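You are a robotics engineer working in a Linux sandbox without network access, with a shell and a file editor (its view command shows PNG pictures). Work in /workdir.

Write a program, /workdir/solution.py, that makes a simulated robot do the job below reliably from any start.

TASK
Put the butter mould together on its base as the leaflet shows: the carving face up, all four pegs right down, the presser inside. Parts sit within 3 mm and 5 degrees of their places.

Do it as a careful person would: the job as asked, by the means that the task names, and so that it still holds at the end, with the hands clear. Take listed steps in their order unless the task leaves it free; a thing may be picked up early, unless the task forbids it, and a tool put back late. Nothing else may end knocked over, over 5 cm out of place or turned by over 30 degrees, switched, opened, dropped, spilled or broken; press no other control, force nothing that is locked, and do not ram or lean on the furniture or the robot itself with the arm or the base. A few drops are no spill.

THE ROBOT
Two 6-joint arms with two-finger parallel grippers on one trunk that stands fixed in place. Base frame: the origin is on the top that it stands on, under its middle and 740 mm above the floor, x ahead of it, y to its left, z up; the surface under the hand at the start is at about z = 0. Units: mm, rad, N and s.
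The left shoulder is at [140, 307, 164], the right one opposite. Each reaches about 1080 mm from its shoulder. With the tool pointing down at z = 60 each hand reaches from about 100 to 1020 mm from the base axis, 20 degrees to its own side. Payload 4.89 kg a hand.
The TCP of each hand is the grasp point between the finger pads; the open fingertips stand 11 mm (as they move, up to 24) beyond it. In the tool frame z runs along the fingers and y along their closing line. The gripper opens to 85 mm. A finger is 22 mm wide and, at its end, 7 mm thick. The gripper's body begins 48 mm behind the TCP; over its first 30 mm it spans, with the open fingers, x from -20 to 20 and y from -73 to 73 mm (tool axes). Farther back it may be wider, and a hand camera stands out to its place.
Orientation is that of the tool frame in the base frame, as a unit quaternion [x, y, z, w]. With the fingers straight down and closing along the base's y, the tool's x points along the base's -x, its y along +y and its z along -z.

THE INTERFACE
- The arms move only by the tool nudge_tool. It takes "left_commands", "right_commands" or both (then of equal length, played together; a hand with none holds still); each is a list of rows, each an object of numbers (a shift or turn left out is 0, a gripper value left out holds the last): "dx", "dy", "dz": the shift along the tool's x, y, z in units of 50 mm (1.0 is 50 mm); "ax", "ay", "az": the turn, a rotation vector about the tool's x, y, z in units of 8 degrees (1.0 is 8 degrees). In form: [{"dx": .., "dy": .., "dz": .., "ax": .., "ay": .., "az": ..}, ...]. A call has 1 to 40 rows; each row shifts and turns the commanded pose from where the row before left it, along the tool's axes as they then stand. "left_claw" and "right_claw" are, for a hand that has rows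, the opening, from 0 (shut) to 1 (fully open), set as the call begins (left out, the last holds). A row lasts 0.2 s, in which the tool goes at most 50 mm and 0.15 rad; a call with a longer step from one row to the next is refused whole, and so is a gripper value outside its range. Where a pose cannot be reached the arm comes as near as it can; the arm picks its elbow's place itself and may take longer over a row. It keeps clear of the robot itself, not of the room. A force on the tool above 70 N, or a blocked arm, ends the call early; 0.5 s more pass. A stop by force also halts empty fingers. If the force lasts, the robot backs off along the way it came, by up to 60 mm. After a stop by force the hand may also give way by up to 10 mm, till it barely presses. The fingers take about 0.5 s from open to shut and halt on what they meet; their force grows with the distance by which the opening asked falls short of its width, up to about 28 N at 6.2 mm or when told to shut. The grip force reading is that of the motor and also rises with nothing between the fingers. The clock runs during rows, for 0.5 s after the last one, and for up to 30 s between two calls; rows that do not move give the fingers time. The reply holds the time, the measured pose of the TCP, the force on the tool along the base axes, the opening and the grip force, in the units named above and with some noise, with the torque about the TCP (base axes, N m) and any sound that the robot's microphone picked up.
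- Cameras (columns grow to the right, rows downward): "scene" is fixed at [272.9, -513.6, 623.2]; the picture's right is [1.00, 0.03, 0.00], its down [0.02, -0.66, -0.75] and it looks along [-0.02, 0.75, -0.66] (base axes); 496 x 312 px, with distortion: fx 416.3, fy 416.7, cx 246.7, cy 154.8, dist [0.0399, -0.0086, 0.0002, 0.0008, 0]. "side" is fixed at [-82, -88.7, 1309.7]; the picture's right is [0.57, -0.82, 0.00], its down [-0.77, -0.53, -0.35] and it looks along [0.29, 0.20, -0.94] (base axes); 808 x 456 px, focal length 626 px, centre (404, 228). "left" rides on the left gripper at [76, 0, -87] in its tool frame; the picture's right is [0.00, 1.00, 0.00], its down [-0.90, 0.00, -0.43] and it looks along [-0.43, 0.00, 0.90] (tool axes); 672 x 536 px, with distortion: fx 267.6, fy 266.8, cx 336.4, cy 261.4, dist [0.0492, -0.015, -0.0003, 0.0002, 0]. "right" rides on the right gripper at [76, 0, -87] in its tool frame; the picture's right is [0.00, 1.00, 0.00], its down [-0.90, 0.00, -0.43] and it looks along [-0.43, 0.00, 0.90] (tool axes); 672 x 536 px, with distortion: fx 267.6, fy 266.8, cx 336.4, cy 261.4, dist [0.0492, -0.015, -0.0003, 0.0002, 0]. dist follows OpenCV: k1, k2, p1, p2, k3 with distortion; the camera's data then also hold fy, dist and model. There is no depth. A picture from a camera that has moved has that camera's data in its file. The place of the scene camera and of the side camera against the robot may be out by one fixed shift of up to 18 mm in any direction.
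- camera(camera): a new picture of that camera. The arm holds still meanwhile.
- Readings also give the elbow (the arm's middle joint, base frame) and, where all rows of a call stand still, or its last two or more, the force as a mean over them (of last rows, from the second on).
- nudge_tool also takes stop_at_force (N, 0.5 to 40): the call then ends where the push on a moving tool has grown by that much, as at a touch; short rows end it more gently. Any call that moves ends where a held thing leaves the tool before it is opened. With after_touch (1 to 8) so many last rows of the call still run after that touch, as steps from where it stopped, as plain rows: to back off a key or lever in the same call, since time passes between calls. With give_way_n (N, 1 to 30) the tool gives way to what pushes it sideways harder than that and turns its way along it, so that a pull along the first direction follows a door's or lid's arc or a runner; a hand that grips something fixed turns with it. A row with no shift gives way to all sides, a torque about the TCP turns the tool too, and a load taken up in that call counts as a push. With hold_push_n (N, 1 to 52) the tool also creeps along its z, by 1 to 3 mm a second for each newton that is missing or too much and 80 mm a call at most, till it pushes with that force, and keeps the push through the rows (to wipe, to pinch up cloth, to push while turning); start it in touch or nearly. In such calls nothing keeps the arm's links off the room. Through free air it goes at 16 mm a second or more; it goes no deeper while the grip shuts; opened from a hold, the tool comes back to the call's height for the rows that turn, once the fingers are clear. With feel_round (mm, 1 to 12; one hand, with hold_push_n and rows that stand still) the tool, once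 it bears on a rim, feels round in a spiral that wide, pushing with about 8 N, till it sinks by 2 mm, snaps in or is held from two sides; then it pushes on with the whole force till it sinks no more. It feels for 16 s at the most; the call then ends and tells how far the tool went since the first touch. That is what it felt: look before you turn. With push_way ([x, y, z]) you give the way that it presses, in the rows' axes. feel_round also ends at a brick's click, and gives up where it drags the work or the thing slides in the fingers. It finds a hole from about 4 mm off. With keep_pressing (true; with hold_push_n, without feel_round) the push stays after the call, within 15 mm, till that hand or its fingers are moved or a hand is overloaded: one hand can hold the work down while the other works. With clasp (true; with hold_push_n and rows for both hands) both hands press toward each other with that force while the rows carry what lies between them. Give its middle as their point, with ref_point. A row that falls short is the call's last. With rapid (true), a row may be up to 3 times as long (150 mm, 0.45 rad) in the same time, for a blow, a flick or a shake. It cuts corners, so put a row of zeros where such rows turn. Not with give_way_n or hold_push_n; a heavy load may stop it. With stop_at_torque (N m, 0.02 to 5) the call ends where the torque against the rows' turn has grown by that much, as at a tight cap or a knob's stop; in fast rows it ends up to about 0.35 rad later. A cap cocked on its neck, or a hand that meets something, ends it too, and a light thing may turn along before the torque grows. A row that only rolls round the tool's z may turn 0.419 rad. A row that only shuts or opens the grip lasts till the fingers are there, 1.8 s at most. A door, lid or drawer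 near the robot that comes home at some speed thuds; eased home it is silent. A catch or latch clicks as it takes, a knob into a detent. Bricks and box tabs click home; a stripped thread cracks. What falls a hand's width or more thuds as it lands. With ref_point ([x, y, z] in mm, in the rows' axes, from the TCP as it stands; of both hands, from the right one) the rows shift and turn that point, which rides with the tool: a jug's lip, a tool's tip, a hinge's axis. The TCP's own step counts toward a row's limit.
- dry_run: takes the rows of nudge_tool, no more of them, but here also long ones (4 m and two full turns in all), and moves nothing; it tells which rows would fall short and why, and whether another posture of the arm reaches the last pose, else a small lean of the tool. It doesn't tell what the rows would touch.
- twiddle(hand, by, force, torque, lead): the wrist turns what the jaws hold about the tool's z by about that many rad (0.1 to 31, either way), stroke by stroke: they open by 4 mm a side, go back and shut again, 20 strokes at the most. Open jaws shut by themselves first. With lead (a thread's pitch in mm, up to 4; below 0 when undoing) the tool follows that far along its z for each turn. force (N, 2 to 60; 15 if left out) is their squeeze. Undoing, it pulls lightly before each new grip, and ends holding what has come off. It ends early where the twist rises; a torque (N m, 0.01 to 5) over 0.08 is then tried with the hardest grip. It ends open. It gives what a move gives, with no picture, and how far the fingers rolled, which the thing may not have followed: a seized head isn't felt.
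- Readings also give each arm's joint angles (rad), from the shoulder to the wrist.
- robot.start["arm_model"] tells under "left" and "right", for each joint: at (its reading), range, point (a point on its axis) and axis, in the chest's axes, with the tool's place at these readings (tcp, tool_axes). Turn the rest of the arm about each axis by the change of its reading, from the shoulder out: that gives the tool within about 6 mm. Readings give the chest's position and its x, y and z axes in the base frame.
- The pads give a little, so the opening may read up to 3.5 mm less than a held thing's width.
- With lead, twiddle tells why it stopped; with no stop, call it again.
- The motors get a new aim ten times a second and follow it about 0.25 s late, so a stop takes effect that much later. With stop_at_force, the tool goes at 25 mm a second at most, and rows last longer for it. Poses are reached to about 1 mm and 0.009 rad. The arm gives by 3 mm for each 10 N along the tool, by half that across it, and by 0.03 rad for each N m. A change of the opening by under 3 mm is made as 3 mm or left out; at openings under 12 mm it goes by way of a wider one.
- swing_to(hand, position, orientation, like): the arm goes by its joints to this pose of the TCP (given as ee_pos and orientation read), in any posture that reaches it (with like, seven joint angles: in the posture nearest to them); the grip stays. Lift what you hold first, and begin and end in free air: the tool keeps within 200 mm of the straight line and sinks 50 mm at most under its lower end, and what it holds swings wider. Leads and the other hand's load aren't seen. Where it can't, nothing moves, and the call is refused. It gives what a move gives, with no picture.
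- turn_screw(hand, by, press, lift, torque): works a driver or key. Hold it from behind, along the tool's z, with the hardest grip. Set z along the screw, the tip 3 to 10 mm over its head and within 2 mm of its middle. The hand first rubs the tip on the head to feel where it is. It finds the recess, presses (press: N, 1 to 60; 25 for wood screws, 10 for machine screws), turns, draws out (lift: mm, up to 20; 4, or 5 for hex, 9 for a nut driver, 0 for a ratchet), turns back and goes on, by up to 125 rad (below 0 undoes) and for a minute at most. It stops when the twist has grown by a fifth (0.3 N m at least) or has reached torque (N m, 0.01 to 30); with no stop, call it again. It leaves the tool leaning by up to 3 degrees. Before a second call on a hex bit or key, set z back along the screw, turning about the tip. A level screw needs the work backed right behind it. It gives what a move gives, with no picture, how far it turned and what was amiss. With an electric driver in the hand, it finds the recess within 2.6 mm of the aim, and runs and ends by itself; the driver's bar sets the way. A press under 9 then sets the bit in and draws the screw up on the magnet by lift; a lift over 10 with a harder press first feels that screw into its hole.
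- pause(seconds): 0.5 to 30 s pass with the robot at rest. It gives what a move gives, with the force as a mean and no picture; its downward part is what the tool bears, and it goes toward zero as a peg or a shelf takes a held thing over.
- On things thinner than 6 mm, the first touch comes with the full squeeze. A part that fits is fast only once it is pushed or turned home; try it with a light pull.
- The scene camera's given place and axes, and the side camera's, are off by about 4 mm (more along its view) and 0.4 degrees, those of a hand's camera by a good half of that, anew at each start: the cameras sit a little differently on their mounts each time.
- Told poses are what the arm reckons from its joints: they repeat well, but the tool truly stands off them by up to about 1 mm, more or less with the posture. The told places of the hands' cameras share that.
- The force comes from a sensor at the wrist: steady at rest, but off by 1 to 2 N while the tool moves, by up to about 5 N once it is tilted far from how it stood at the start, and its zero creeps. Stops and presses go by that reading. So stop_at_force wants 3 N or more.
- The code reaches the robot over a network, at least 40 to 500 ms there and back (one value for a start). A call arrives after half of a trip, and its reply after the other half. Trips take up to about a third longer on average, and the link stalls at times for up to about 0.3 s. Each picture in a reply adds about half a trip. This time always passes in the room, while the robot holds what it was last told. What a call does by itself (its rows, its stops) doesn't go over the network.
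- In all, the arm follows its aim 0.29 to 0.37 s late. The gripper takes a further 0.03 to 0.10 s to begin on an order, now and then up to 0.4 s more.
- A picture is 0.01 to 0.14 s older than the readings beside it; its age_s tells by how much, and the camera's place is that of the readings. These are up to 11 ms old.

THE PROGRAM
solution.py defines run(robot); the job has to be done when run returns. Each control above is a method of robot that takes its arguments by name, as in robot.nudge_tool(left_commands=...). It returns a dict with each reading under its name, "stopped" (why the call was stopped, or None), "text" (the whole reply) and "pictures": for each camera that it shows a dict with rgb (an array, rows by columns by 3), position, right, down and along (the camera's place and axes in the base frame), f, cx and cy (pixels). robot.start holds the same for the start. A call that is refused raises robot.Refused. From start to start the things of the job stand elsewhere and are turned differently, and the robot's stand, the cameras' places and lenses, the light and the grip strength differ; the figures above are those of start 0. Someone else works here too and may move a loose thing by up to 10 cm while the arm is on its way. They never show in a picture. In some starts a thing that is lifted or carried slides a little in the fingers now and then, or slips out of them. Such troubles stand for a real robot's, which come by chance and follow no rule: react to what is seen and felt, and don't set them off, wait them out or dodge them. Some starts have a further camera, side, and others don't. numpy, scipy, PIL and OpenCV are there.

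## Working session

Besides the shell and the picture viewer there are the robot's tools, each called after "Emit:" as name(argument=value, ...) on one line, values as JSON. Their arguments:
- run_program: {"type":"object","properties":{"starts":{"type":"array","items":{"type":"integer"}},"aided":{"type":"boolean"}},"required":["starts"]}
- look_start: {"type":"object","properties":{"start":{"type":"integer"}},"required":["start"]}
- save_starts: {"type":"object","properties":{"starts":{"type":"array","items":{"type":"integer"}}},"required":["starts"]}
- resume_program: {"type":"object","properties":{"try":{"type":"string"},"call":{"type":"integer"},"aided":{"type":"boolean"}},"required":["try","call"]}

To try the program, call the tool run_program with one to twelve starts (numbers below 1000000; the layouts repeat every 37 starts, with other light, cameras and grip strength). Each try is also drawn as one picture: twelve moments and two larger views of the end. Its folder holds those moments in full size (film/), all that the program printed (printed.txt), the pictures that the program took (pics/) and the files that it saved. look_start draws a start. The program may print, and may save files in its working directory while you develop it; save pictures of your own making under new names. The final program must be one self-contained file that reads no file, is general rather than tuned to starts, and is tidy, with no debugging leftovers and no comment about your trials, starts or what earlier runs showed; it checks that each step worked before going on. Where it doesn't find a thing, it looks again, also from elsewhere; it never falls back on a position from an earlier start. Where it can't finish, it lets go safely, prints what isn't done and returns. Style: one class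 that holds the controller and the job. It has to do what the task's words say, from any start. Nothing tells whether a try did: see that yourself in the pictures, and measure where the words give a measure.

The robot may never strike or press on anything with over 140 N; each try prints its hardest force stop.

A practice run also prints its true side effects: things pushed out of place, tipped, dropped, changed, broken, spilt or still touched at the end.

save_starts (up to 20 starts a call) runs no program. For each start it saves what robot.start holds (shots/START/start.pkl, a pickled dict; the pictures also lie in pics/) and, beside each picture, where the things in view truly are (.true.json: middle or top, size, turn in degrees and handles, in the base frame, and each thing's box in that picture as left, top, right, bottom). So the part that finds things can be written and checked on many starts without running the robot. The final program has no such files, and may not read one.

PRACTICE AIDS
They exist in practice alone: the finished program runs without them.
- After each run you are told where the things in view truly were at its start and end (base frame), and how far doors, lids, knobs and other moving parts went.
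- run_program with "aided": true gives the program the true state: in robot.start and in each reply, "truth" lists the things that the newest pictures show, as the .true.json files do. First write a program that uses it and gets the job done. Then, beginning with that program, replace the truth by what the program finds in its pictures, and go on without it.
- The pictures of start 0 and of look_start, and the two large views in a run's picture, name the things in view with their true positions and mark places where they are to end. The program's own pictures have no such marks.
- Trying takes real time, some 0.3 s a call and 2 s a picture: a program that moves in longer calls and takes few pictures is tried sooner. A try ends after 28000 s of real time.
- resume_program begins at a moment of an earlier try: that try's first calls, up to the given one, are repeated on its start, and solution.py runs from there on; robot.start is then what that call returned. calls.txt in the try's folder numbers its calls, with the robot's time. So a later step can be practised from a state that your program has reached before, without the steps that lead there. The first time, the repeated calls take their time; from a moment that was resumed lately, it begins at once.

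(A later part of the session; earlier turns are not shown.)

```bash
cd /workdir && cat src/c_arms.py src/d_vision.py
```

```text
# ---------------------------------------------------------------------------------------------
# The arms: kinematics and a body of capsules. The left arm is the mirror image of the right.

HANDS = ("left", "right")
OTHER = {"left": "right", "right": "left"}
MIRROR = {"left": np.array([1.0, -1.0, 1.0]), "right": np.ones(3)}
SHOULDER = np.array([60.0, -420.0, 164.0])
UPPER_ARM, FOREARM, SIDE_STEP, WRIST_STEP, TOOL_LENGTH = 425.0, 392.0, 134.0, 100.0, 242.0
JOINT_LOW = np.array([-2.9, -1.5, 0.3, -1.0, 0.5, -3.0])
JOINT_HIGH = np.array([2.9, 1.9, 2.8, 3.6, 2.6, 3.0])
JOINT_LEVER = np.array([800.0, 800.0, 550.0, 350.0, 300.0, 130.0])
FULL_OPENING = 85.0

LINK_RADII = np.array([60, 60, 50, 55, 38, 40, 40, 40, 38, 20, 20, 15, 12.0])
COLUMN, SHOULDER_LINK, UPPER_LINK, FORE_LINK, WRIST_LINKS, HAND_LINKS = 0, 1, 2, 4, (5, 6, 7), range(8, 13)
HAND_CAPSULES = np.array([[(0, 0, -140), (0, 0, -85)], [(80, -5, -98), (80, 5, -98)],
                          [(0, -55, -60), (0, 55, -60)], [(0, -58, -25), (0, 58, -25)],
                          [(0, -45, 5), (0, 45, 5)]], float)
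MAST = np.array([[(0, 0, 100), (-190, 0, 1000)], [(0, 0, 0), (0, 0, 20)], [(-85, 0, 100), (45, 0, 100)]], float)
MAST_RADII = np.array([17.0, 50.0, 30.0])
OWN_PAIRS = np.array(
    [(a, b, 45) for a in WRIST_LINKS for b in (COLUMN, SHOULDER_LINK, UPPER_LINK)]
    + [(a, b, 35) for a in HAND_LINKS for b in (COLUMN, SHOULDER_LINK, UPPER_LINK)]
    + [(a, FORE_LINK, 15) for a in HAND_LINKS])
PARKS = [np.array([turn, -0.3, 1.1, 0.8, np.pi / 2, 0.0]) for turn in (-0.8, -1.57, 0.0, -2.2, -2.8)]


def arm_body(hand, joints):
    """The tool poses and the links' end points for rows of six joint angles."""
    turn, lift, bend, wrist, swing, roll = np.atleast_2d(joints).T[:, :, None]
    out = np.hstack([np.cos(turn), np.sin(turn), 0 * turn])
    side = np.cross(UP, out)
    upper = np.sin(lift) * out + np.cos(lift) * UP
    fore = np.sin(lift + bend) * out + np.cos(lift + bend) * UP
    step = np.cos(lift + bend - wrist) * out - np.sin(lift + bend - wrist) * UP
    z = np.cos(swing) * side + np.sin(swing) * np.cross(side, step)
    x = -np.cos(roll) * step - np.sin(roll) * np.cross(z, step)
    foot = SHOULDER + 0 * out
    elbow = foot + UPPER_ARM * upper
    first = elbow + FOREARM * fore
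    second = first + SIDE_STEP * side
    third = second + WRIST_STEP * step
    links = np.array([
        (foot - 160 * UP, foot + 20 * UP), (foot + 38 * side, foot + 158 * side),
        (foot + 138 * side, foot + 138 * side + 400 * upper), (elbow + 27 * side, elbow + 147 * side),
        (elbow + 7 * side + 10 * fore, first + 7 * side), (first - 13 * side, first + 127 * side),
        (second - 10 * step, second + 110 * step), (third - 20 * z, third + 100 * z)])
    mirror = MIRROR[hand]
    tools = np.tile(np.eye(4), (len(x), 1, 1))
    tools[:, :3] = np.stack([x * mirror, np.cross(z * mirror, x * mirror), z * mirror,
                             (third + TOOL_LENGTH * z) * mirror], axis=2)
    hand_links = ride(tools, HAND_CAPSULES.reshape(-1, 3)).reshape(len(x), -1, 2, 3)
    return tools, np.concatenate([links.transpose(2, 0, 1, 3) * mirror, hand_links], axis=1)


def ride(tools, points):
    """Points of the tool frame in the base frame, for each of many tool poses."""
    return points @ tools[:, :3, :3].transpose(0, 2, 1) + tools[:, None, :3, 3]


def solve_arm(hand, pose):
    """The elbow-up joint angles for a tool pose; not numbers where it is out of reach."""
    x, z, place = (pose[:3, i] * MIRROR[hand] for i in (0, 2, 3))
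    wrist = place - TOOL_LENGTH * z - SHOULDER
    reach = norm(wrist[:2])
    if reach < SIDE_STEP + 15:
        return np.full(6, np.nan)
    turn = np.arctan2(wrist[1], wrist[0]) - np.arcsin(SIDE_STEP / reach)
    turn = (turn + np.pi) % (2 * np.pi) - np.pi
    out = np.array([np.cos(turn), np.sin(turn), 0])
    side = np.cross(UP, out)
    step = np.cross(z, side)
    step /= max(norm(step), 1e-9)
    ahead, above = (wrist - WRIST_STEP * step) @ np.c_[out, UP]
    cosine = (ahead ** 2 + above ** 2 - UPPER_ARM ** 2 - FOREARM ** 2) / (2 * UPPER_ARM * FOREARM)
    if abs(cosine) > 1:
        return np.full(6, np.nan)
    bend = np.arccos(cosine)
    lift = np.arctan2(ahead, above) - np.arctan2(FOREARM * np.sin(bend), UPPER_ARM + FOREARM * cosine)
    return np.array([turn, lift, bend, lift + bend - np.arctan2(-step[2], step @ out),
                     np.arccos(z @ side), np.arctan2(np.cross(x, step) @ z, -x @ step)])


def segment_distance(first, second):
    """The distances between line segments, each given by its two end points."""
    u, v = first[..., 1, :] - first[..., 0, :], second[..., 1, :] - second[..., 0, :]
    w = first[..., 0, :] - second[..., 0, :]
    uu, uv, vv, uw, vw = ((a * b).sum(-1) for a, b in ((u, u), (u, v), (v, v), (u, w), (v, w)))
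    s = np.clip((uv * vw - vv * uw) / np.maximum(uu * vv - uv * uv, 1e-6), 0, 1)
    t = np.clip((uv * s + vw) / np.maximum(vv, 1e-6), 0, 1)
    s = np.clip((uv * t - uw) / np.maximum(uu, 1e-6), 0, 1)
    return norm(w + s[..., None] * u - t[..., None] * v, axis=-1)


def capsule_gap(first, first_radii, second, second_radii):
    """For each of many sets of capsules, the least gap to one fixed set."""
    distances = segment_distance(first[:, :, None], second[None, None])
    return (distances - first_radii[:, None] - second_radii).min((1, 2))


def tip_reach(opening):
    """How far the fingertips stand beyond the TCP."""
    return np.sqrt(57.5 ** 2 - (opening / 2 - 5.5) ** 2) - 33


def hand_balls(opening):
    """Rows of centre and radius that fill the gripper and its camera, in the tool frame."""
    tip, face = tip_reach(opening), opening / 2
    finger = np.vstack([
        grid((-8, 0, 8), [face + 3.5], [tip - 3.5], [3.5]),
        grid((-5, 5), [face + 6.5], tip - np.array([12, 22, 32]), [6.5]),
        grid((-6, 6), [face + 18], [tip - 46], [14]),
        grid((-5, 5), (32, 52), (-58, -80), [16])])
    body = [(0, 0, -70, 24), (0, 0, -110, 40), (76, 0, -98, 24), (50, 0, -105, 22), (-38, 0, -100, 20)]
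    return np.vstack([finger, finger * [1, -1, 1, 1], body])


def part_balls(kind, grip):
    """The same for a part that lies at this pose in the tool frame."""
    shape = KINDS[kind]
    balls = [(*point, 0) for point in shape.edges[::5, :3]]
    balls += [(0, 0, height, radius) for radius, height, slope in getattr(shape, "turned", [])[::3] if not slope]
    return np.c_[carry(grip, np.array(balls)[:, :3]), np.array(balls)[:, 3]]


def body_gap(hand, joints, other_joints, balls):
    """For rows of joint angles, the room left beyond what the arm must keep from the robot."""
    joints = np.atleast_2d(joints)
    tools, links = arm_body(hand, joints)
    other = arm_body(OTHER[hand], other_joints)[1][0]
    a, b, keep = OWN_PAIRS.T
    own = (segment_distance(links[:, a], links[:, b]) - LINK_RADII[a] - LINK_RADII[b] - keep).min(1)
    centres = np.repeat(ride(tools, balls[:, :3])[:, :, None], 2, axis=2)
    near = [COLUMN, SHOULDER_LINK, UPPER_LINK]
    carried = segment_distance(centres[:, :, None], links[:, None, near]) - LINK_RADII[near] - balls[:, 3:]
    lift, bend, wrist = joints[:, 1:4].T
    ahead = UPPER_ARM * np.sin(lift) + FOREARM * np.sin(lift + bend) + WRIST_STEP * np.cos(lift + bend - wrist)
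    return np.min([
        own, carried.min((1, 2)) - 5, ahead - 65,
        capsule_gap(links[:, 1:], LINK_RADII[1:], other, LINK_RADII) - 40,
        capsule_gap(links[:, 1:], LINK_RADII[1:], MAST[:1], MAST_RADII[:1]) - 15,
        capsule_gap(centres, balls[:, 3], np.vstack([MAST[:2], other]), np.r_[MAST_RADII[:2], LINK_RADII]) - 5,
        500 * np.minimum(joints - JOINT_LOW, JOINT_HIGH - joints).min(1)], axis=0)


def room_gap(hand, joints, balls, boxes):
    """For rows of joint angles, the least gap to the boxes and the height of the lowest ball."""
    tools, links = arm_body(hand, joints)
    arm = slice(SHOULDER_LINK, HAND_LINKS[0])
    shares = np.linspace(0, 1, 8)[:, None]
    spine = links[:, arm, :1] * (1 - shares) + links[:, arm, 1:] * shares
    centres = ride(tools, balls[:, :3])
    arm_gap = (box_distance(spine, boxes).min(2) - LINK_RADII[arm]).min(1)
    hand_gap = (box_distance(centres, boxes) - balls[:, 3]).min(1)
    return np.minimum(arm_gap, hand_gap), (centres[..., 2] - balls[:, 3]).min(1)


def joint_line(start, goal, step=25.0):
    count = int(np.abs(goal - start) @ JOINT_LEVER / step) + 2
    return np.linspace(start, goal, count)


def find_way(start, goal, spare):
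    """Joint waypoints from start to goal along which spare(joints) stays positive, or None.

    An end that is tight already may be left or reached by a way that gets no tighter."""
    ends = np.array([start, goal])
    slack = np.minimum(spare(ends) - 1, 0)

    def is_open(a, b):
        joints = joint_line(a, b)
        away = np.abs(joints[:, None] - ends) @ JOINT_LEVER
        return np.all(spare(joints) >= (slack * (away < 300)).min(1))

    if is_open(start, goal):
        return [start, goal]
    random = np.random.default_rng(0)
    vias = start + random.uniform(-0.2, 1.2, (300, 1)) * (goal - start)
    vias[:, 0] += random.normal(0, 0.3, len(vias))
    vias[:, 1:3] += random.normal(-0.15, 0.35, (len(vias), 2))
    vias[:, 3], vias[:, 4] = vias[:, 1] + vias[:, 2], np.pi / 2
    nodes = np.vstack([ends, vias[spare(vias) > 10][:60]])
    lengths = np.abs(nodes[:, None] - nodes) @ JOINT_LEVER + 150
    checked = set()
    for _ in range(150):
        distance, before = dijkstra(lengths, indices=0, return_predecessors=True)
        if np.isinf(distance[1]):
            break
        chain = [1]
        while chain[0]:
            chain.insert(0, before[chain[0]])
        for a, b in zip(chain, chain[1:]):
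            if (a, b) not in checked and not is_open(nodes[a], nodes[b]):
                lengths[a, b] = lengths[b, a] = np.inf
                break
            checked.add((a, b))
        else:
            return list(nodes[chain])
    return None


def rows_along(start, poses):
    """The rows of nudge_tool that lead from one tool pose through the others."""
    rows = []
    for a, b in zip([start, *poses], poses):
        step = inv(a) @ b
        values = np.r_[step[:3, 3] / 50, np.degrees(turn_of(step)) / 8]
        rows.append(dict(zip(("dx", "dy", "dz", "ax", "ay", "az"), map(float, values))))
    return rows


# ---------------------------------------------------------------------------------------------
# Pictures of the hand cameras

CAMERA_MOUNT = np.array([[0, -0.9032, -0.4292, 75.6], [1, 0, 0, 0], [0, -0.4292, 0.9032, -87.1], [0, 0, 0, 1]])


def project(view, points):
    """The pixels of points given in the camera's frame."""
    depth = np.maximum(points[..., 2], 1.0)
    x, y = np.clip(points[..., 0] / depth, -1.7, 1.7), np.clip(points[..., 1] / depth, -1.4, 1.4)
    k1, k2, p1, p2, k3 = view.dist
    square = np.minimum(x * x + y * y, 3.0)
    gain = 1 + square * (k1 + square * (k2 + square * k3))
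    return view.centre + view.focal * np.stack([x * gain + 2 * p1 * x * y + p2 * (square + 2 * x * x),
                                                y * gain + 2 * p2 * x * y + p1 * (square + 2 * y * y)], -1)


def pixels_of(view, points):
    return project(view, carry(inv(view.camera), points))


def sample(image, pixels, smoothing=cv2.INTER_LINEAR):
    """The image's values at a two-dimensional array of pixels; zero outside of it."""
    return cv2.remap(image, pixels.astype(np.float32), None, smoothing)


def unblocked(view):
    """An image that is 1 where neither the robot nor the picture's border is in the way."""
    balls = hand_balls(view.opening)
    groups = [np.c_[carry(view.tool, balls[:, :3]), balls[:, 3] + 1][balls[:, 2] > -90]]
    bodies = [(MAST, MAST_RADII + 5)]
    for hand in HANDS:
        count = FORE_LINK if hand == view.hand else len(LINK_RADII)
        bodies.append((arm_body(hand, view.joints[hand])[1][0, :count], LINK_RADII[:count] + 8))
    for capsules, radii in bodies:
        for (a, b), radius in zip(capsules, radii):
            spine = np.linspace(a, b, int(2 * norm(b - a) / radius) + 2)
            groups.append(np.c_[spine, np.full(len(spine), radius)])
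    balls = np.vstack(groups)
    centres = carry(inv(view.camera), balls[:, :3])
    free = np.zeros(view.rgb.shape[:2], np.float32)
    free[3:425, 3:-3] = 1
    angles = np.linspace(0, 2 * np.pi, 16, endpoint=False)[:, None]
    for centre, radius in zip(centres, balls[:, 3]):
        if centre[2] > radius:
            across = np.cross(centre, (0, 1, 0))
            other = np.cross(centre, across)
            outline = centre + radius * (np.cos(angles) * across / norm(across) + np.sin(angles) * other / norm(other))
            cv2.fillConvexPoly(free, cv2.convexHull(project(view, outline).round().astype(np.int32)), 0)
    return free


def woodiness(view):
    """An image that goes from 0 on the grey top to 1 on wood, whatever the light's colour."""
    red, green, blue = np.log(cv2.GaussianBlur(view.image, (0, 0), 0.8) + 6).transpose(2, 0, 1)
    warmth = red - (green + blue) / 2
    spots = pixels_of(view, grid(np.arange(0, 520, 15), np.arange(-540, 541, 15), [0]))[None]
    on_top = sample(warmth, spots)[sample(view.free, spots) > 0.99]
    grey = np.percentile(on_top if len(on_top) > 50 else warmth, 30)
    return np.clip((warmth - grey - 0.10) / 0.14, 0, 1)


def prepare(view):
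    view.image = view.rgb.astype(np.float32)
    view.free = unblocked(view)
    view.wood = woodiness(view)
    view.contrast = 0.03 * np.median(view.image[:300]) + 1
    return view


def hidden(eye, points, boxes, growth):
    """Which points lie behind or inside one of the boxes, these grown by so much."""
    covered = np.zeros(len(points), bool)
    for pose, half in boxes:
        start = (eye - pose[:3, 3]) @ pose[:3, :3]
        rays = (points - eye) @ pose[:3, :3] + 1e-9
        near, far = (-half - growth - start) / rays, (half + growth - start) / rays
        enter, leave = np.minimum(near, far).max(1), np.maximum(near, far).min(1)
        covered |= (enter < leave) & (enter < 1) & (leave > 0)
    return covered


def outline(turned, eye):
    """Rows of point and direction along the outline that a turned shape shows to the eye."""
    radius, height, slope = turned.T
    cosine = (radius - np.tan(slope) * (eye[2] - height)) / max(norm(eye[:2]), 1e-3)
    shown = np.abs(cosine) < 0.995
    radius, height, slope = np.tile(turned[shown], (2, 1)).T
    angle = np.arctan2(eye[1], eye[0]) + np.outer(SIGNS, np.arccos(cosine[shown])).ravel()
    points = np.c_[radius * np.cos(angle), radius * np.sin(angle), height]
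    along = np.cross(np.c_[np.cos(angle), np.sin(angle), np.tan(slope)], eye - points)
    return np.c_[points, along / norm(along, axis=1, keepdims=True)]


def visible_edges(view, kind, pose, boxes):
    """The edge points in sight of a part at this pose: in the camera's frame, as pixels, and
    their normals in the picture."""
    shape = KINDS[kind]
    seen = inv(view.camera) @ pose
    eye = inv(seen)[:3, 3]
    edges = np.vstack([shape.edges, outline(shape.turned, eye)]) if hasattr(shape, "turned") else shape.edges
    points = carry(seen, edges[:, :3])
    if not len(points):
        return points, points[:, :2], points[:, :2]
    pixels = project(view, points)
    tangents = project(view, carry(seen, edges[:, :3] + 0.1 * edges[:, 3:])) - pixels
    lengths = norm(tangents, axis=1)
    keep = (points[:, 2] > 30) & (lengths * points[:, 2] > 0.025 * view.focal[0])
    keep &= (sample(view.free, pixels[None])[0] > 0.99) | (kind == "open fingers")
    keep[keep] = ~hidden(eye, edges[keep, :3], shape.boxes, -0.2)
    keep[keep] = ~hidden(view.camera[:3, 3], carry(pose, edges[keep, :3]), boxes, 1.0)
    return points[keep], pixels[keep], (tangents[:, ::-1] * [1, -1])[keep] / lengths[keep, None]


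def find_edges(view, pixels, normals, reach):
    """How far along its normal each pixel has an edge of the picture, and a weight from 0 to 1."""
    steps = np.arange(-reach - 2.5, reach + 2.51, 0.33)
    tangents = normals[:, ::-1] * [1, -1]
    profiles = sum(sample(view.image, (pixels + shift * tangents)[:, None] + steps[:, None] * normals[:, None],
                          cv2.INTER_CUBIC) for shift in (-1, 0, 1))
    slope = norm(gaussian_filter1d(profiles, 1.6 + reach / 5, axis=1, order=1), axis=2)
    before, middle, after = slope[:, :-2], slope[:, 1:-1], slope[:, 2:]
    steps = steps[1:-1]
    peaks = middle * (middle > before) * (middle >= after) * (np.abs(steps) <= reach) * np.exp(-(steps / reach) ** 2)
    best = np.arange(len(pixels)), peaks.argmax(1)
    bend = np.minimum(before[best] - 2 * middle[best] + after[best], -1e-6)
    offsets = steps[best[1]] + 0.165 * (before[best] - after[best]) / bend
    weights = np.clip(middle[best] / view.contrast / 3 - 0.25, 0, 1) * (peaks[best] > 0)
    return np.where(weights > 0, offsets, 0), weights


def edge_rows(view, kind, pose, pivot, boxes, reach):
    """For each edge point in sight: its offset in pixels, its weight, and how the point moves
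    with a step of the part about the pivot and with a step of the camera."""
    points, pixels, normals = visible_edges(view, kind, pose, boxes)
    if len(points) < 8:
        return np.zeros((0, 14))
    slope = np.stack([((project(view, points + step) - pixels) * normals).sum(1) * 100 for step in np.eye(3) / 100], 1)
    pivot = inv(view.camera) @ pivot
    return np.c_[(*find_edges(view, pixels, normals, reach),
                  slope @ pivot[:3, :3], np.cross(points - pivot[:3, 3], slope) @ pivot[:3, :3],
                  -slope, -np.cross(points, slope))]


STANDING = np.array([15, 15, 0.7, 0.003, 0.003, 0.15])
MOUNT_SPREAD = np.array([3, 3, 3, 0.006, 0.006, 0.006])
COARSE, FINE, NARROW = (8, 6, 4, 3, 2, 1.5), (4, 2.5, 1.5, 1.2), (2, 1.5, 1.2)


def fit_things(views, things, others, spreads=STANDING, reaches=FINE, pivot=None, mounts=None):
    """Copies of the things, moved so that their edges fit the pictures, each with the share of its
    edges that agree and the number in sight. The spreads say how far they may move about the pivot
    (else about their own origins). Where mounts are given, those of the cameras are fitted too."""
    count = len(things)
    steps = np.zeros((count + len(HANDS), 6))
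    if mounts is not None:
        errors = [inv(CAMERA_MOUNT) @ mounts[hand] for hand in HANDS]
        steps[count:] = [np.r_[error[:3, 3], turn_of(error)] for error in errors]
    stiffness = 1 / np.square(np.r_[np.tile(spreads, count), MOUNT_SPREAD, MOUNT_SPREAD])
    pivots = [thing.pose if pivot is None else pivot for thing in things]
    fitted = [Record(**vars(thing)) for thing in things]
    for reach in reaches:
        sets = []
        for index, thing in enumerate(fitted):
            boxes = solid_of([other for other in (*fitted, *others) if other is not thing])
            centre = thing.pose @ inv(things[index].pose) @ pivots[index]
            sets += [(index, view, edge_rows(view, thing.kind, thing.pose, centre, boxes, reach)) for view in views]
        if mounts is not None:
            sets += [(-1, view, edge_rows(view, "open fingers", view.tool, view.tool, [], 2 * reach))
                     for view in views if view.opening > FULL_OPENING - 1]
        table = np.vstack([rows for _, _, rows in sets])
        owners = np.concatenate([np.full(len(rows), index) for index, _, rows in sets])
        cameras = np.concatenate([np.full(len(rows), count + HANDS.index(view.hand)) for _, view, rows in sets])
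        slopes = np.zeros((len(table), len(steps), 6))
        slopes[owners >= 0, owners[owners >= 0]] = table[owners >= 0, 2:8]
        slopes[np.arange(len(table)), cameras] = table[:, 8:] * (mounts is not None)
        offsets, weights, slopes = table[:, 0], table[:, 1], slopes.reshape(len(table), steps.size)
        change = np.zeros(steps.size)
        for scale in reach * np.array([1.0, 0.6, 0.4, 0.3]):
            trust = weights / (1 + ((offsets - slopes @ change) / scale) ** 2) / max(1.0, reach / 2) ** 2
            change = np.linalg.solve(slopes.T * trust @ slopes + np.diag(stiffness),
                                     slopes.T @ (trust * offsets) - stiffness * steps.ravel())
        steps += change.reshape(-1, 6)
        agrees = (weights > 0.15) & (np.abs(offsets - slopes @ change) < 0.8)
        for index, (thing, step, centre) in enumerate(zip(fitted, steps, pivots)):
            thing.pose = centre @ make_pose(step[:3], step[3:]) @ inv(centre) @ things[index].pose
            thing.count = np.sum(owners == index)
            thing.agreement = agrees[owners == index].sum() / (thing.count + 5)
        if mounts is not None:
            mounts.update({hand: CAMERA_MOUNT @ make_pose(step[:3], step[3:])
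                           for hand, step in zip(HANDS, steps[count:])})
            for view in views:
                view.camera = view.tool @ mounts[view.hand]
    return fitted


def fit_thing(views, thing, others, **options):
    return fit_things(views, [thing], others, **options)[0]
```

```bash
cd /workdir && cat src/e_search.py src/e_zgrasps.py
```

```text
# ---------------------------------------------------------------------------------------------
# Finding things: the space that is wood from all sides is matched against each kind's shape

CELL = 3.0
MAP_X, MAP_Y = np.arange(-110, 720, CELL), np.arange(-680, 680, CELL)
NEAREST_WALL = 595.0
LAYERS = (4.0, 20.0, 48.0, 72.0)


def plane(xs, ys):
    return np.stack(np.broadcast_arrays(xs[:, None], ys[None], 0.0), -1)


def on_sheet(places):
    """Places on the leaflet (to the right, upward) in the leaflet's frame."""
    return carry(LEAFLET_LEAN, np.insert(np.array(places, float), 1, 0, axis=1))


def find_leaflet(views):
    """The leaflet, by its two rows of brown drawings with white paper between them."""
    drawings = np.array([(-143, 194), (-42, 192), (55, 185), (155, 190), (-150, 52), (-50, 55), (52, 70), (150, 69)])
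    inked = (drawings[:, None] + grid((-24, 0, 24), (-8, 8))).reshape(-1, 2)
    blank = np.vstack([grid((-205, -100, 0, 100, 205), (55, 70, 185, 200)), grid(drawings[:4, 0], (15, 135, 150, 240))])
    points = on_sheet(np.vstack([inked, blank]))
    weights = np.r_[np.full(len(inked), 1 / len(inked)), np.full(len(blank), -1 / len(blank))]
    tries = grid(np.arange(400, 660, 15), np.arange(-400, 401, 15), np.radians((-96, -90, -84)))
    for _ in range(2):
        cos, sin = np.cos(tries[:, 2:]), np.sin(tries[:, 2:])
        x, y, z = points.T
        spots = np.stack([tries[:, :1] + cos * x - sin * y, tries[:, 1:2] + sin * x + cos * y, z + 0 * cos], -1)
        scores = mean_wood(views, spots) @ weights
        best = tries[np.argsort(scores)[-max(1, np.sum(scores > scores.max() - 0.02)):]].mean(0)
        tries = best + grid(np.arange(-21, 22, 3), np.arange(-21, 22, 3), np.radians(np.arange(-6, 7, 1.5)))
    return Record(kind="leaflet", pose=flat_pose(best[0], best[1], 0, best[2]), agreement=scores.max())


def mean_wood(views, points, leaflet=None):
    """How wooden a two-dimensional array of points looks in the pictures that show them."""
    wood, sight = 0, 0
    for view in views:
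        free = view.free.copy()
        if leaflet is not None:
            corners = carry(leaflet.pose, on_sheet(grid(np.linspace(-210, 210, 5), (0, 100, 200, 297))))
            cv2.fillConvexPoly(free, cv2.convexHull(pixels_of(view, corners).astype(np.int32)), 0)
        pixels = pixels_of(view, points)
        free = sample(free, pixels)
        wood, sight = wood + free * sample(view.wood, pixels), sight + free
    return wood / np.maximum(sight, 1)


def wood_map(views, leaflet):
    """For each layer above the table, how surely each cell is wood as seen from all sides."""
    return np.array([mean_wood(views, plane(MAP_X, MAP_Y) + height * UP, leaflet) ** 3 for height in LAYERS])


def erase(wood, things):
    cells = plane(MAP_X, MAP_Y)
    for thing in things:
        near = norm(cells[..., :2] - thing.pose[:2, 3], axis=-1) < 300
        for layer, height in zip(wood, LAYERS):
            layer[near] *= box_distance(cells[near] + height * UP, solid_of([thing])) > 3


def stencil(boxes):
    """Weights over the map's layers: positive inside the boxes, negative in a band round their foot."""
    reach = int(max(norm(pose[:2, 3]) + norm(half) for pose, half in boxes) / CELL) + 4
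    axis = CELL * np.arange(-reach, reach + 1)
    distance = np.array([box_distance(plane(axis, axis) + height * UP, boxes) for height in LAYERS])
    inside = distance < 0
    weights = inside / np.maximum(inside.sum((1, 2), keepdims=True), 1) / inside.any((1, 2)).sum()
    band = (distance[0] > 2) & (distance[0] < 10)
    weights[0] -= band / band.sum()
    return weights.astype(np.float32)


def likely_poses(wood, kind, stance, count):
    """The best matching poses of a kind that rests in this stance, with their scores."""
    best, yaws = np.full(wood.shape[1:], -1.0), np.zeros(wood.shape[1:])
    for yaw in np.radians(np.arange(0, 180, 5)):
        placed = flat_pose(0, 0, 0, yaw) @ stance
        weights = stencil([(placed @ pose, half) for pose, half in KINDS[kind].boxes])
        score = sum(cv2.filter2D(layer, -1, weight, borderType=cv2.BORDER_CONSTANT)
                    for layer, weight in zip(wood, weights) if weight.any())
        yaws[score > best] = yaw
        best = np.maximum(best, score)
    found = []
    for _ in range(count):
        i, j = np.unravel_index(best.argmax(), best.shape)
        found.append((best[i, j], flat_pose(MAP_X[i], MAP_Y[j], 0, yaws[i, j]) @ stance))
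        best[max(i - 12, 0):i + 13, max(j - 12, 0):j + 13] = -1
    return found



def find_wall(views):
    """The wall that stands just behind the table's left edge, a long straight step in colour."""
    ys = np.arange(NEAREST_WALL - 95, 950, 2.0)
    steps, sight = 0, 0
    for view in views:
        pixels = pixels_of(view, plane(np.arange(50, 500, 15.0), ys))
        colour, free = np.log(sample(view.image, pixels) + 6), sample(view.free, pixels) > 0.99
        free = free[:, 8:] & free[:, :-8]
        steps, sight = steps + (colour[:, 8:] - colour[:, :-8]) * free[..., None], sight + free
    scores = np.percentile(norm(steps, axis=2) / np.maximum(sight, 1), 35, axis=0)
    edge = ys[4:][np.argmax(scores > max(0.05, 0.7 * scores.max()))]
    return max(NEAREST_WALL, edge + 75)

# ---------------------------------------------------------------------------------------------
# Choosing grasps

CRUISE_HEIGHT = 120.0
FINGER_ROOM = 10.0


def grasps(kind):
    """Tool poses in a part's frame, each with a cost, the plainest first."""
    shape = KINDS[kind]
    yaws = (0, np.pi) if shape.slides else np.arange(12) * np.pi / 6
    options = []
    for yaw, slide, pitch in itertools.product(yaws, shape.slides or (0,), np.radians((0, 12, -12, 25, -25))):
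        tips = tool_down(slide, 0, shape.tips_at + 8 * abs(np.sin(pitch)), yaw, pitch)
        options.append((abs(slide) / 5 + 40 * abs(pitch), tips @ make_pose((0, 0, -tip_reach(shape.width)))))
    return sorted(options, key=lambda option: option[0])


def alike(kind):
    """The turns of a part that leave it looking the same."""
    count = 12 if kind == "peg" else 2
    return [flat_pose(0, 0, 0, 2 * np.pi * i / count) for i in range(count)]


def column(tool, part_height):
    """Tool poses from this one straight up to where the part is at cruising height."""
    return [raised(tool, height) for height in np.linspace(0, CRUISE_HEIGHT - part_height, 6)]


def awkwardness(hand, kind, pose, grasp, boxes):
    """How tight it is to take or leave a part at this pose with this grasp; infinite if it can't be done."""
    joints = np.array([solve_arm(hand, tool) for tool in column(pose @ grasp, pose[2, 3])])
    if np.isnan(joints).any():
        return np.inf
    balls = hand_balls(KINDS[kind].width + FINGER_ROOM)
    room = room_gap(hand, joints, balls, boxes)[0].min()
    if room < 0.5:
        return np.inf
    balls = np.vstack([balls, part_balls(kind, inv(grasp))])
    body = -np.inf
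    for park in PARKS:
        body = max(body, body_gap(hand, joints, park, balls).min())
        if body > 20:
            break
    return np.inf if body < 0 else max(0, 5 - room) * 2 + max(0, 20 - body) / 2


def best_transfer(thing, targets, boxes, effort):
    """A hand, grasp and target of low cost for taking a thing to one of the target poses.

    effort(hand, take, leave) is the cost of the travel to and between these two tool poses."""
    best = Record(cost=np.inf)
    for cost, grasp in grasps(thing.kind):
        if cost + 3 >= best.cost:
            break
        for hand in HANDS:
            taking = cost + awkwardness(hand, thing.kind, thing.pose, grasp, boxes)
            if taking >= best.cost:
                continue
            ways = [(taking + effort(hand, thing.pose @ grasp, target @ turn @ grasp), index, turn)
                    for index, target in enumerate(targets) for turn in alike(thing.kind)]
            for total, index, turn in sorted((way for way in ways if way[0] < best.cost), key=lambda way: way[0])[:8]:
                if total + 1 < best.cost:
                    total += awkwardness(hand, thing.kind, targets[index] @ turn, grasp, boxes)
                    if total < best.cost:
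                        best = Record(cost=total, hand=hand, grasp=grasp, index=index, turn=turn)
    return best
```

```bash
cd /workdir && cat src/f_motion.py src/g_seeing.py src/h_job.py
```

```text
# ---------------------------------------------------------------------------------------------
# The controller and the job

UNSEEN = [box((440, 900), 2000, (0, 275))]
SURVEY = [(340, -380, 350, 90, 0), (330, -100, 350, 90, 10), (480, -150, 350, 170, -15),
          (230, -120, 350, 20, 0), (330, -330, 350, 0, 10), (200, -60, 380, 150, 5)]
ORDER = ["plate"] + 2 * ["end board"] + 2 * ["side board"] + 4 * ["peg"] + ["presser"]
ENTRY = {"plate": 4, "end board": 10, "side board": 28, "peg": 65, "presser": 45}
SEARCH = [(0, 0), (0, 0), (0.5, 0.4), (-0.5, -0.4), (-0.5, 0.4), (0.5, -0.4), (0, 0), (1, 0), (-1, 0), (0, 1), (0, -1)]
HELD = np.array([2, 0.3, 2, 0.005, 0.04, 0.005])
SEATED = np.array([2, 2, 2, 0.03, 0.03, 0.03])


class MouldBuilder:
    def __init__(self, robot):
        self.robot = robot
        self.state = robot.start
        self.aim = {hand: self.tool(hand) for hand in HANDS}
        self.mount = {hand: CAMERA_MOUNT.copy() for hand in HANDS}
        self.camera_bias = {
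            hand: robot.start["pictures"][hand]["position"] - (self.tool(hand) @ CAMERA_MOUNT)[:3, 3]
            for hand in HANDS}
        self.load = {hand: None for hand in HANDS}
        self.things = []

    # Readings

    def tool(self, hand):
        turn = Rotation.from_quat(self.state[hand + "_orientation"]).as_rotvec()
        return make_pose(self.state[hand + "_ee_pos"], turn)

    def joints(self, hand):
        return np.delete(self.state[hand + "_joint angles"], 2)

    def opening(self, hand):
        return float(np.clip(self.state[hand + "_width"], 0, FULL_OPENING))

    def balls(self, hand):
        """The hand as it is now, with what it holds."""
        load = self.load[hand]
        own = hand_balls(self.opening(hand))
        return own if load is None else np.vstack([own, part_balls(load.kind, load.grip)])

    def obstacles(self, *left_out):
        standing = [t for t in self.things if not any(t is u for u in (*left_out, *self.load.values()))]
        leaflet_seen = any(thing.kind == "leaflet" for thing in self.things)
        return ROOM + solid_of(standing) + ([] if leaflet_seen else UNSEEN)

    def look(self, hand):
        picture = self.robot.camera(camera=hand)["pictures"][hand]
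        axes = Rotation.from_matrix(np.c_[picture["right"], picture["down"], picture["along"]])
        told = make_pose(picture["position"] - self.camera_bias[hand], axes.as_rotvec())
        tool = told @ inv(CAMERA_MOUNT)
        return prepare(Record(
            hand=hand, tool=tool, camera=tool @ self.mount[hand], rgb=np.asarray(picture["rgb"]),
            focal=np.array([picture["f"], picture.get("fy", picture["f"])]),
            centre=np.array([picture["cx"], picture["cy"]]) - 0.5, dist=picture.get("dist", np.zeros(5)),
            opening=self.opening(hand), joints={h: self.joints(h) for h in HANDS}))

    # Moving

    def lead(self, hand, poses, opening=None, **options):
        """Leads the tool through the poses, a row for each; tells whether it got to the last."""
        if opening is not None:
            options[hand + "_claw"] = float(np.clip(opening / FULL_OPENING, 0, 1))
        for first in range(0, len(poses), 40):
            start, batch = self.aim[hand], poses[first:first + 40]
            self.state = self.robot.nudge_tool(**{hand + "_commands": rows_along(start, batch)}, **options)
            reached, stopped = self.tool(hand), self.state["stopped"] or ""
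            length, angle = gap_between(batch[-1], reached)
            if "on the row's line" in stopped:
                passed = [pose for a, b in zip([start, *batch], batch) for pose in straight(a, b, 0.2)]
                self.aim[hand] = min(passed, key=lambda pose: norm((pose - reached)[:3, 3]))
                return False
            if stopped or length > 8 or angle > 0.04:
                self.aim[hand] = reached
                return False
            self.aim[hand] = batch[-1]
        return True

    def glide(self, hand, poses):
        """Moves through free air, rests, and checks the reckoned aim against the readings."""
        arrived = self.lead(hand, poses + 2 * poses[-1:])
        strayed = gap_between(self.aim[hand], self.tool(hand))[0] > 2.5
        self.aim[hand] = blend(self.aim[hand], self.tool(hand), 1.0 if strayed else 0.15)
        return arrived

    def go(self, hand, goal, step=30.0):
        if not self.glide(hand, straight(self.aim[hand], goal, step)):
            raise RuntimeError(f"the {hand} arm was stopped on its way")

    def grope(self, hand, goal, step, force):
        """A slow, straight move that ends at a touch; tells whether the way was free."""
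        return self.lead(hand, straight(self.aim[hand], goal, step), stop_at_force=force)

    def set_fingers(self, hand, opening):
        self.lead(hand, [self.aim[hand]] * 4, opening)

    def follow(self, hand, way):
        """Moves along joint waypoints in rows that are as long as is allowed."""
        poses = [self.aim[hand]]
        for a, b in zip(way, way[1:]):
            joints = joint_line(a, b, 10.0)
            tools, kept = arm_body(hand, joints)[0], 0
            for i in range(1, len(tools)):
                length, angle = gap_between(poses[-1], tools[i])
                if length > 36 or angle > 0.1 or np.abs(joints[i] - joints[kept]).max() > 0.12 or i == len(tools) - 1:
                    poses += straight(poses[-1], tools[i], 49)
                    kept = i
            poses.append(poses[-1])
        return self.glide(hand, poses[1:])

    def way_to(self, hand, goal, other_joints):
        """A way for the arm that stays at cruising height and clear of everything."""
        balls, boxes = self.balls(hand), self.obstacles()

        def spare(joints):
            gap, lowest = room_gap(hand, joints, balls, boxes)
            return np.min([body_gap(hand, joints, other_joints, balls), gap - 15, lowest - CRUISE_HEIGHT + 5], axis=0)

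        return find_way(self.joints(hand), goal, spare)

    def park(self, hand):
        for joints in PARKS:
            way = self.way_to(hand, joints, self.joints(OTHER[hand]))
            if way and self.follow(hand, way):
                return True
        return False

    def travel(self, hand, goal, beyond=()):
        """Brings the tool to the goal; the other arm first makes room for that and the poses beyond."""
        other = OTHER[hand]
        needed = np.array([solve_arm(hand, pose) for pose in (goal, *beyond)])
        for index, rest in enumerate([self.joints(other), *PARKS]):
            if not body_gap(hand, needed, rest, self.balls(hand)).min() >= -2:
                continue
            aside = self.way_to(other, rest, self.joints(hand)) if index else []
            way = None if aside is None else self.way_to(hand, needed[0], rest)
            if way:
                return (not aside or self.follow(other, aside)) and self.follow(hand, way)
        return False


    # Finding and measuring

    def of_kind(self, kind, seated=None):
        return [t for t in self.things if t.kind == kind and seated in (None, t.seat is not None)]

    def all_but(self, *left_out):
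        return [t for t in self.things if t.kind != "leaflet" and not any(t is u for u in left_out)]

    def tour(self):
        """Pictures of the table from all round, from slightly different places each time."""
        views = []
        for hand in HANDS:
            self.glide(hand, straight(self.aim[hand], raised(self.aim[hand], max(5, 350 - self.aim[hand][2, 3])), 40))
        for hand in HANDS:
            self.park(OTHER[hand])
            side = MIRROR[hand][1]
            for x, y, z, yaw, pitch in SURVEY:
                self.travel(hand, tool_down(x, side * y, z, side * np.radians(yaw), np.radians(pitch)))
                views.append(self.look(hand))
        return views

    def survey(self):
        views = self.tour()
        leaflet = find_leaflet(views)
        leaflet.seat = None
        wood = wood_map(views, leaflet)
        erase(wood, [leaflet])
        seated = [part for part in self.things if part.seat is not None]
        pose = likely_poses(wood, "base", np.eye(4), 1)[0][1]
        for earlier in self.of_kind("base"):
            pose = min((pose @ turn for turn in alike("base")), key=lambda p: gap_between(p, earlier.pose)[1])
        for part in seated:
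            part.pose = pose @ part.seat
        base = fit_thing(views, Record(kind="base", pose=pose, seat=None), seated, mounts=self.mount, reaches=COARSE)
        for part in seated:
            part.pose = base.pose @ part.seat
        known = [leaflet, base] + seated
        wood = wood_map(views, leaflet)
        erase(wood, known)
        for kind in ("peg block", "plate", "presser", "side board", "end board"):
            for _ in range(max(1, ORDER.count(kind)) - len(self.of_kind(kind, seated=True))):
                fits = [(score, fit_thing(views, Record(kind=kind, pose=pose, seat=None), known))
                        for score, pose in likely_poses(wood, kind, np.eye(4), 4)]
                best = max(fits, key=lambda fit: fit[0] / 2 + fit[1].agreement)[1]
                if best.agreement > 0.62:
                    known.append(best)
                    erase(wood, [best])
        self.things = [leaflet] + seated + fit_things(views, [t for t in known[1:] if t.seat is None], seated, mounts=self.mount)
        for block in self.of_kind("peg block"):
            for x in BLOCK_HOLES:
                peg = fit_thing(views, Record(kind="peg", pose=block.pose @ flat_pose(x, 0, 8), seat=None), self.all_but())
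                if peg.agreement > 0.5:
                    self.things.append(peg)

    def measure(self, view, thing, **options):
        """Updates a thing's pose from a picture, which has to show it where it was expected."""
        fit = fit_thing([view], thing, self.all_but(thing), **options)
        if fit.agreement < 0.5:
            raise RuntimeError(f"the {thing.kind} isn't seen where it was")
        thing.pose = fit.pose

    def measure_load(self, view, reaches=FINE):
        part = self.load[view.hand]
        part.pose = view.tool @ part.grip
        fit = fit_thing([view], part, self.all_but(part), spreads=HELD, reaches=reaches,
                        pivot=view.tool @ make_pose((0, 0, 12)))
        if fit.agreement > 0.5:
            part.pose, part.grip = fit.pose, inv(view.tool) @ fit.pose

    def measure_mould(self, view):
        base = self.of_kind("base")[0]
        self.measure(view, base)
        for part in self.things:
            if part.seat is not None:
                part.pose = base.pose @ part.seat
        return base

    # The job

    def effort(self, hand, take, leave):
        joints = np.array([self.joints(hand), solve_arm(hand, take), solve_arm(hand, leave)])
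        return np.abs(np.diff(joints, axis=0)).sum(0) @ JOINT_LEVER / 1500

    def free_seats(self, kind):
        taken = [part.seat for part in self.of_kind(kind, seated=True)]
        return [seat for seat in seats(kind) if all(gap_between(seat, other)[0] > 10 for other in taken)]

    def take(self, hand, part, grasp):
        shape = KINDS[part.kind]
        way = column(part.pose @ grasp, part.pose[2, 3])
        if not self.travel(hand, way[-1], way):
            raise RuntimeError(f"no way to the {part.kind}")
        self.set_fingers(hand, shape.width + FINGER_ROOM)
        self.measure(self.look(hand), part)
        self.go(hand, raised(part.pose @ grasp, shape.height - shape.tips_at + 12))
        self.measure(self.look(hand), part)
        self.go(hand, raised(part.pose @ grasp, shape.height - shape.tips_at + 6))
        if not self.grope(hand, part.pose @ grasp, 3, 5):
            raise RuntimeError(f"the fingers met something at the {part.kind}")
        self.set_fingers(hand, 0)
        if not -4 < self.opening(hand) - shape.width < 2:
            raise RuntimeError(f"the fingers missed the {part.kind}")
        part.grip = inv(self.tool(hand)) @ part.pose
        part.grip[1, 3] = 0
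        self.load[hand] = part
        self.measure_load(self.look(hand))
        self.go(hand, raised(self.aim[hand], CRUISE_HEIGHT - part.pose[2, 3]), 15)

    def sight(self, hand, seat, reaches):
        """Measures the held part and the mould in one picture. Gives the tool pose that would
        seat the part, and how far above its seat the part's higher end is."""
        part, view = self.load[hand], self.look(hand)
        self.measure_load(view, reaches)
        target = self.measure_mould(view).pose @ seat
        if part.kind == "peg":
            board = min(self.of_kind("side board"), key=lambda board: gap_between(board.pose, target)[0])
            self.measure(view, board, spreads=SEATED / [2, 2, 4, 6, 6, 3], reaches=NARROW)
            holes = carry(board.pose, grid((63, -63), [0], [BOARD_HEIGHT]))
            target[:2, 3] = holes[norm(holes - target[:3, 3], axis=1).argmin(), :2]
        reach = np.abs(KINDS[part.kind].boxes[0][1][0])
        offset = inv(target) @ part.pose
        return target, offset[2, 3] + reach * abs(offset[2, 0])

    def put(self, hand, seat):
        part, base = self.load[hand], self.of_kind("base")[0]
        way = column(base.pose @ seat @ inv(part.grip), seat[2, 3])
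        if not self.travel(hand, way[-1], way):
            raise RuntimeError("no way to the mould")
        outward = np.sign(inv(seat)[1, 3]) * -1.0 * part.kind.endswith("board")
        level = ENTRY[part.kind] + 2
        target, _ = self.sight(hand, seat, FINE)
        self.go(hand, target @ flat_pose(0, 1.8 * outward, level + 12) @ inv(part.grip), 15)
        for tap, (x, y) in enumerate(SEARCH):
            target, height = self.sight(hand, seat, NARROW)
            if height < 2:
                break
            level = min(level, height + 1.5)
            stages = [(1.8, level, 7)] * bool(outward and level > 8) + [(0, min(level, 7) if outward else level, -2.5)]
            for shift, high, low in stages:
                high, low = (target @ flat_pose(x, y + shift * outward, z) @ inv(part.grip) for z in (high, low))
                self.go(hand, high, 5)
                if not self.grope(hand, low, 0.8, 3.5):
                    break
        else:
            raise RuntimeError(f"the {part.kind} doesn't go into its place")
        if part.kind == "end board":
            self.go(hand, self.aim[hand] @ part.grip @ flat_pose(0, 0.5 * outward, 0.3) @ inv(part.grip))
        self.set_fingers(hand, KINDS[part.kind].width + 7)
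        part.pose, part.seat, self.load[hand] = base.pose @ seat, seat, None
        self.go(hand, raised(self.aim[hand], 40), 10)
        view = self.look(hand)
        self.measure_mould(view)
        self.measure(view, part, spreads=SEATED)
        part.seat = inv(base.pose) @ part.pose
        self.go(hand, raised(self.aim[hand], CRUISE_HEIGHT - 30 - seat[2, 3]))

    def fit_part(self, kind):
        base, free = self.of_kind("base")[0], self.free_seats(kind)
        plans = [(best_transfer(part, [base.pose @ seat for seat in free], self.obstacles(part), self.effort), part)
                 for part in self.of_kind(kind, seated=False)]
        plan, part = min(plans, key=lambda plan: plan[0].cost)
        self.take(plan.hand, part, plan.grasp)
        self.put(plan.hand, free[plan.index] @ plan.turn)

    def build(self):
        self.survey()
        for kind in ORDER:
            for _ in range(3):
                try:
                    self.fit_part(kind)
                    break
                except RuntimeError as trouble:
                    print(trouble)
                    for hand in HANDS:
                        if self.load[hand] is not None and self.opening(hand) > 3:
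                            return
                        self.load[hand] = None
                    self.survey()
                    if not self.of_kind(kind, seated=False):
                        return


def run(robot):
    MouldBuilder(robot).build()
```

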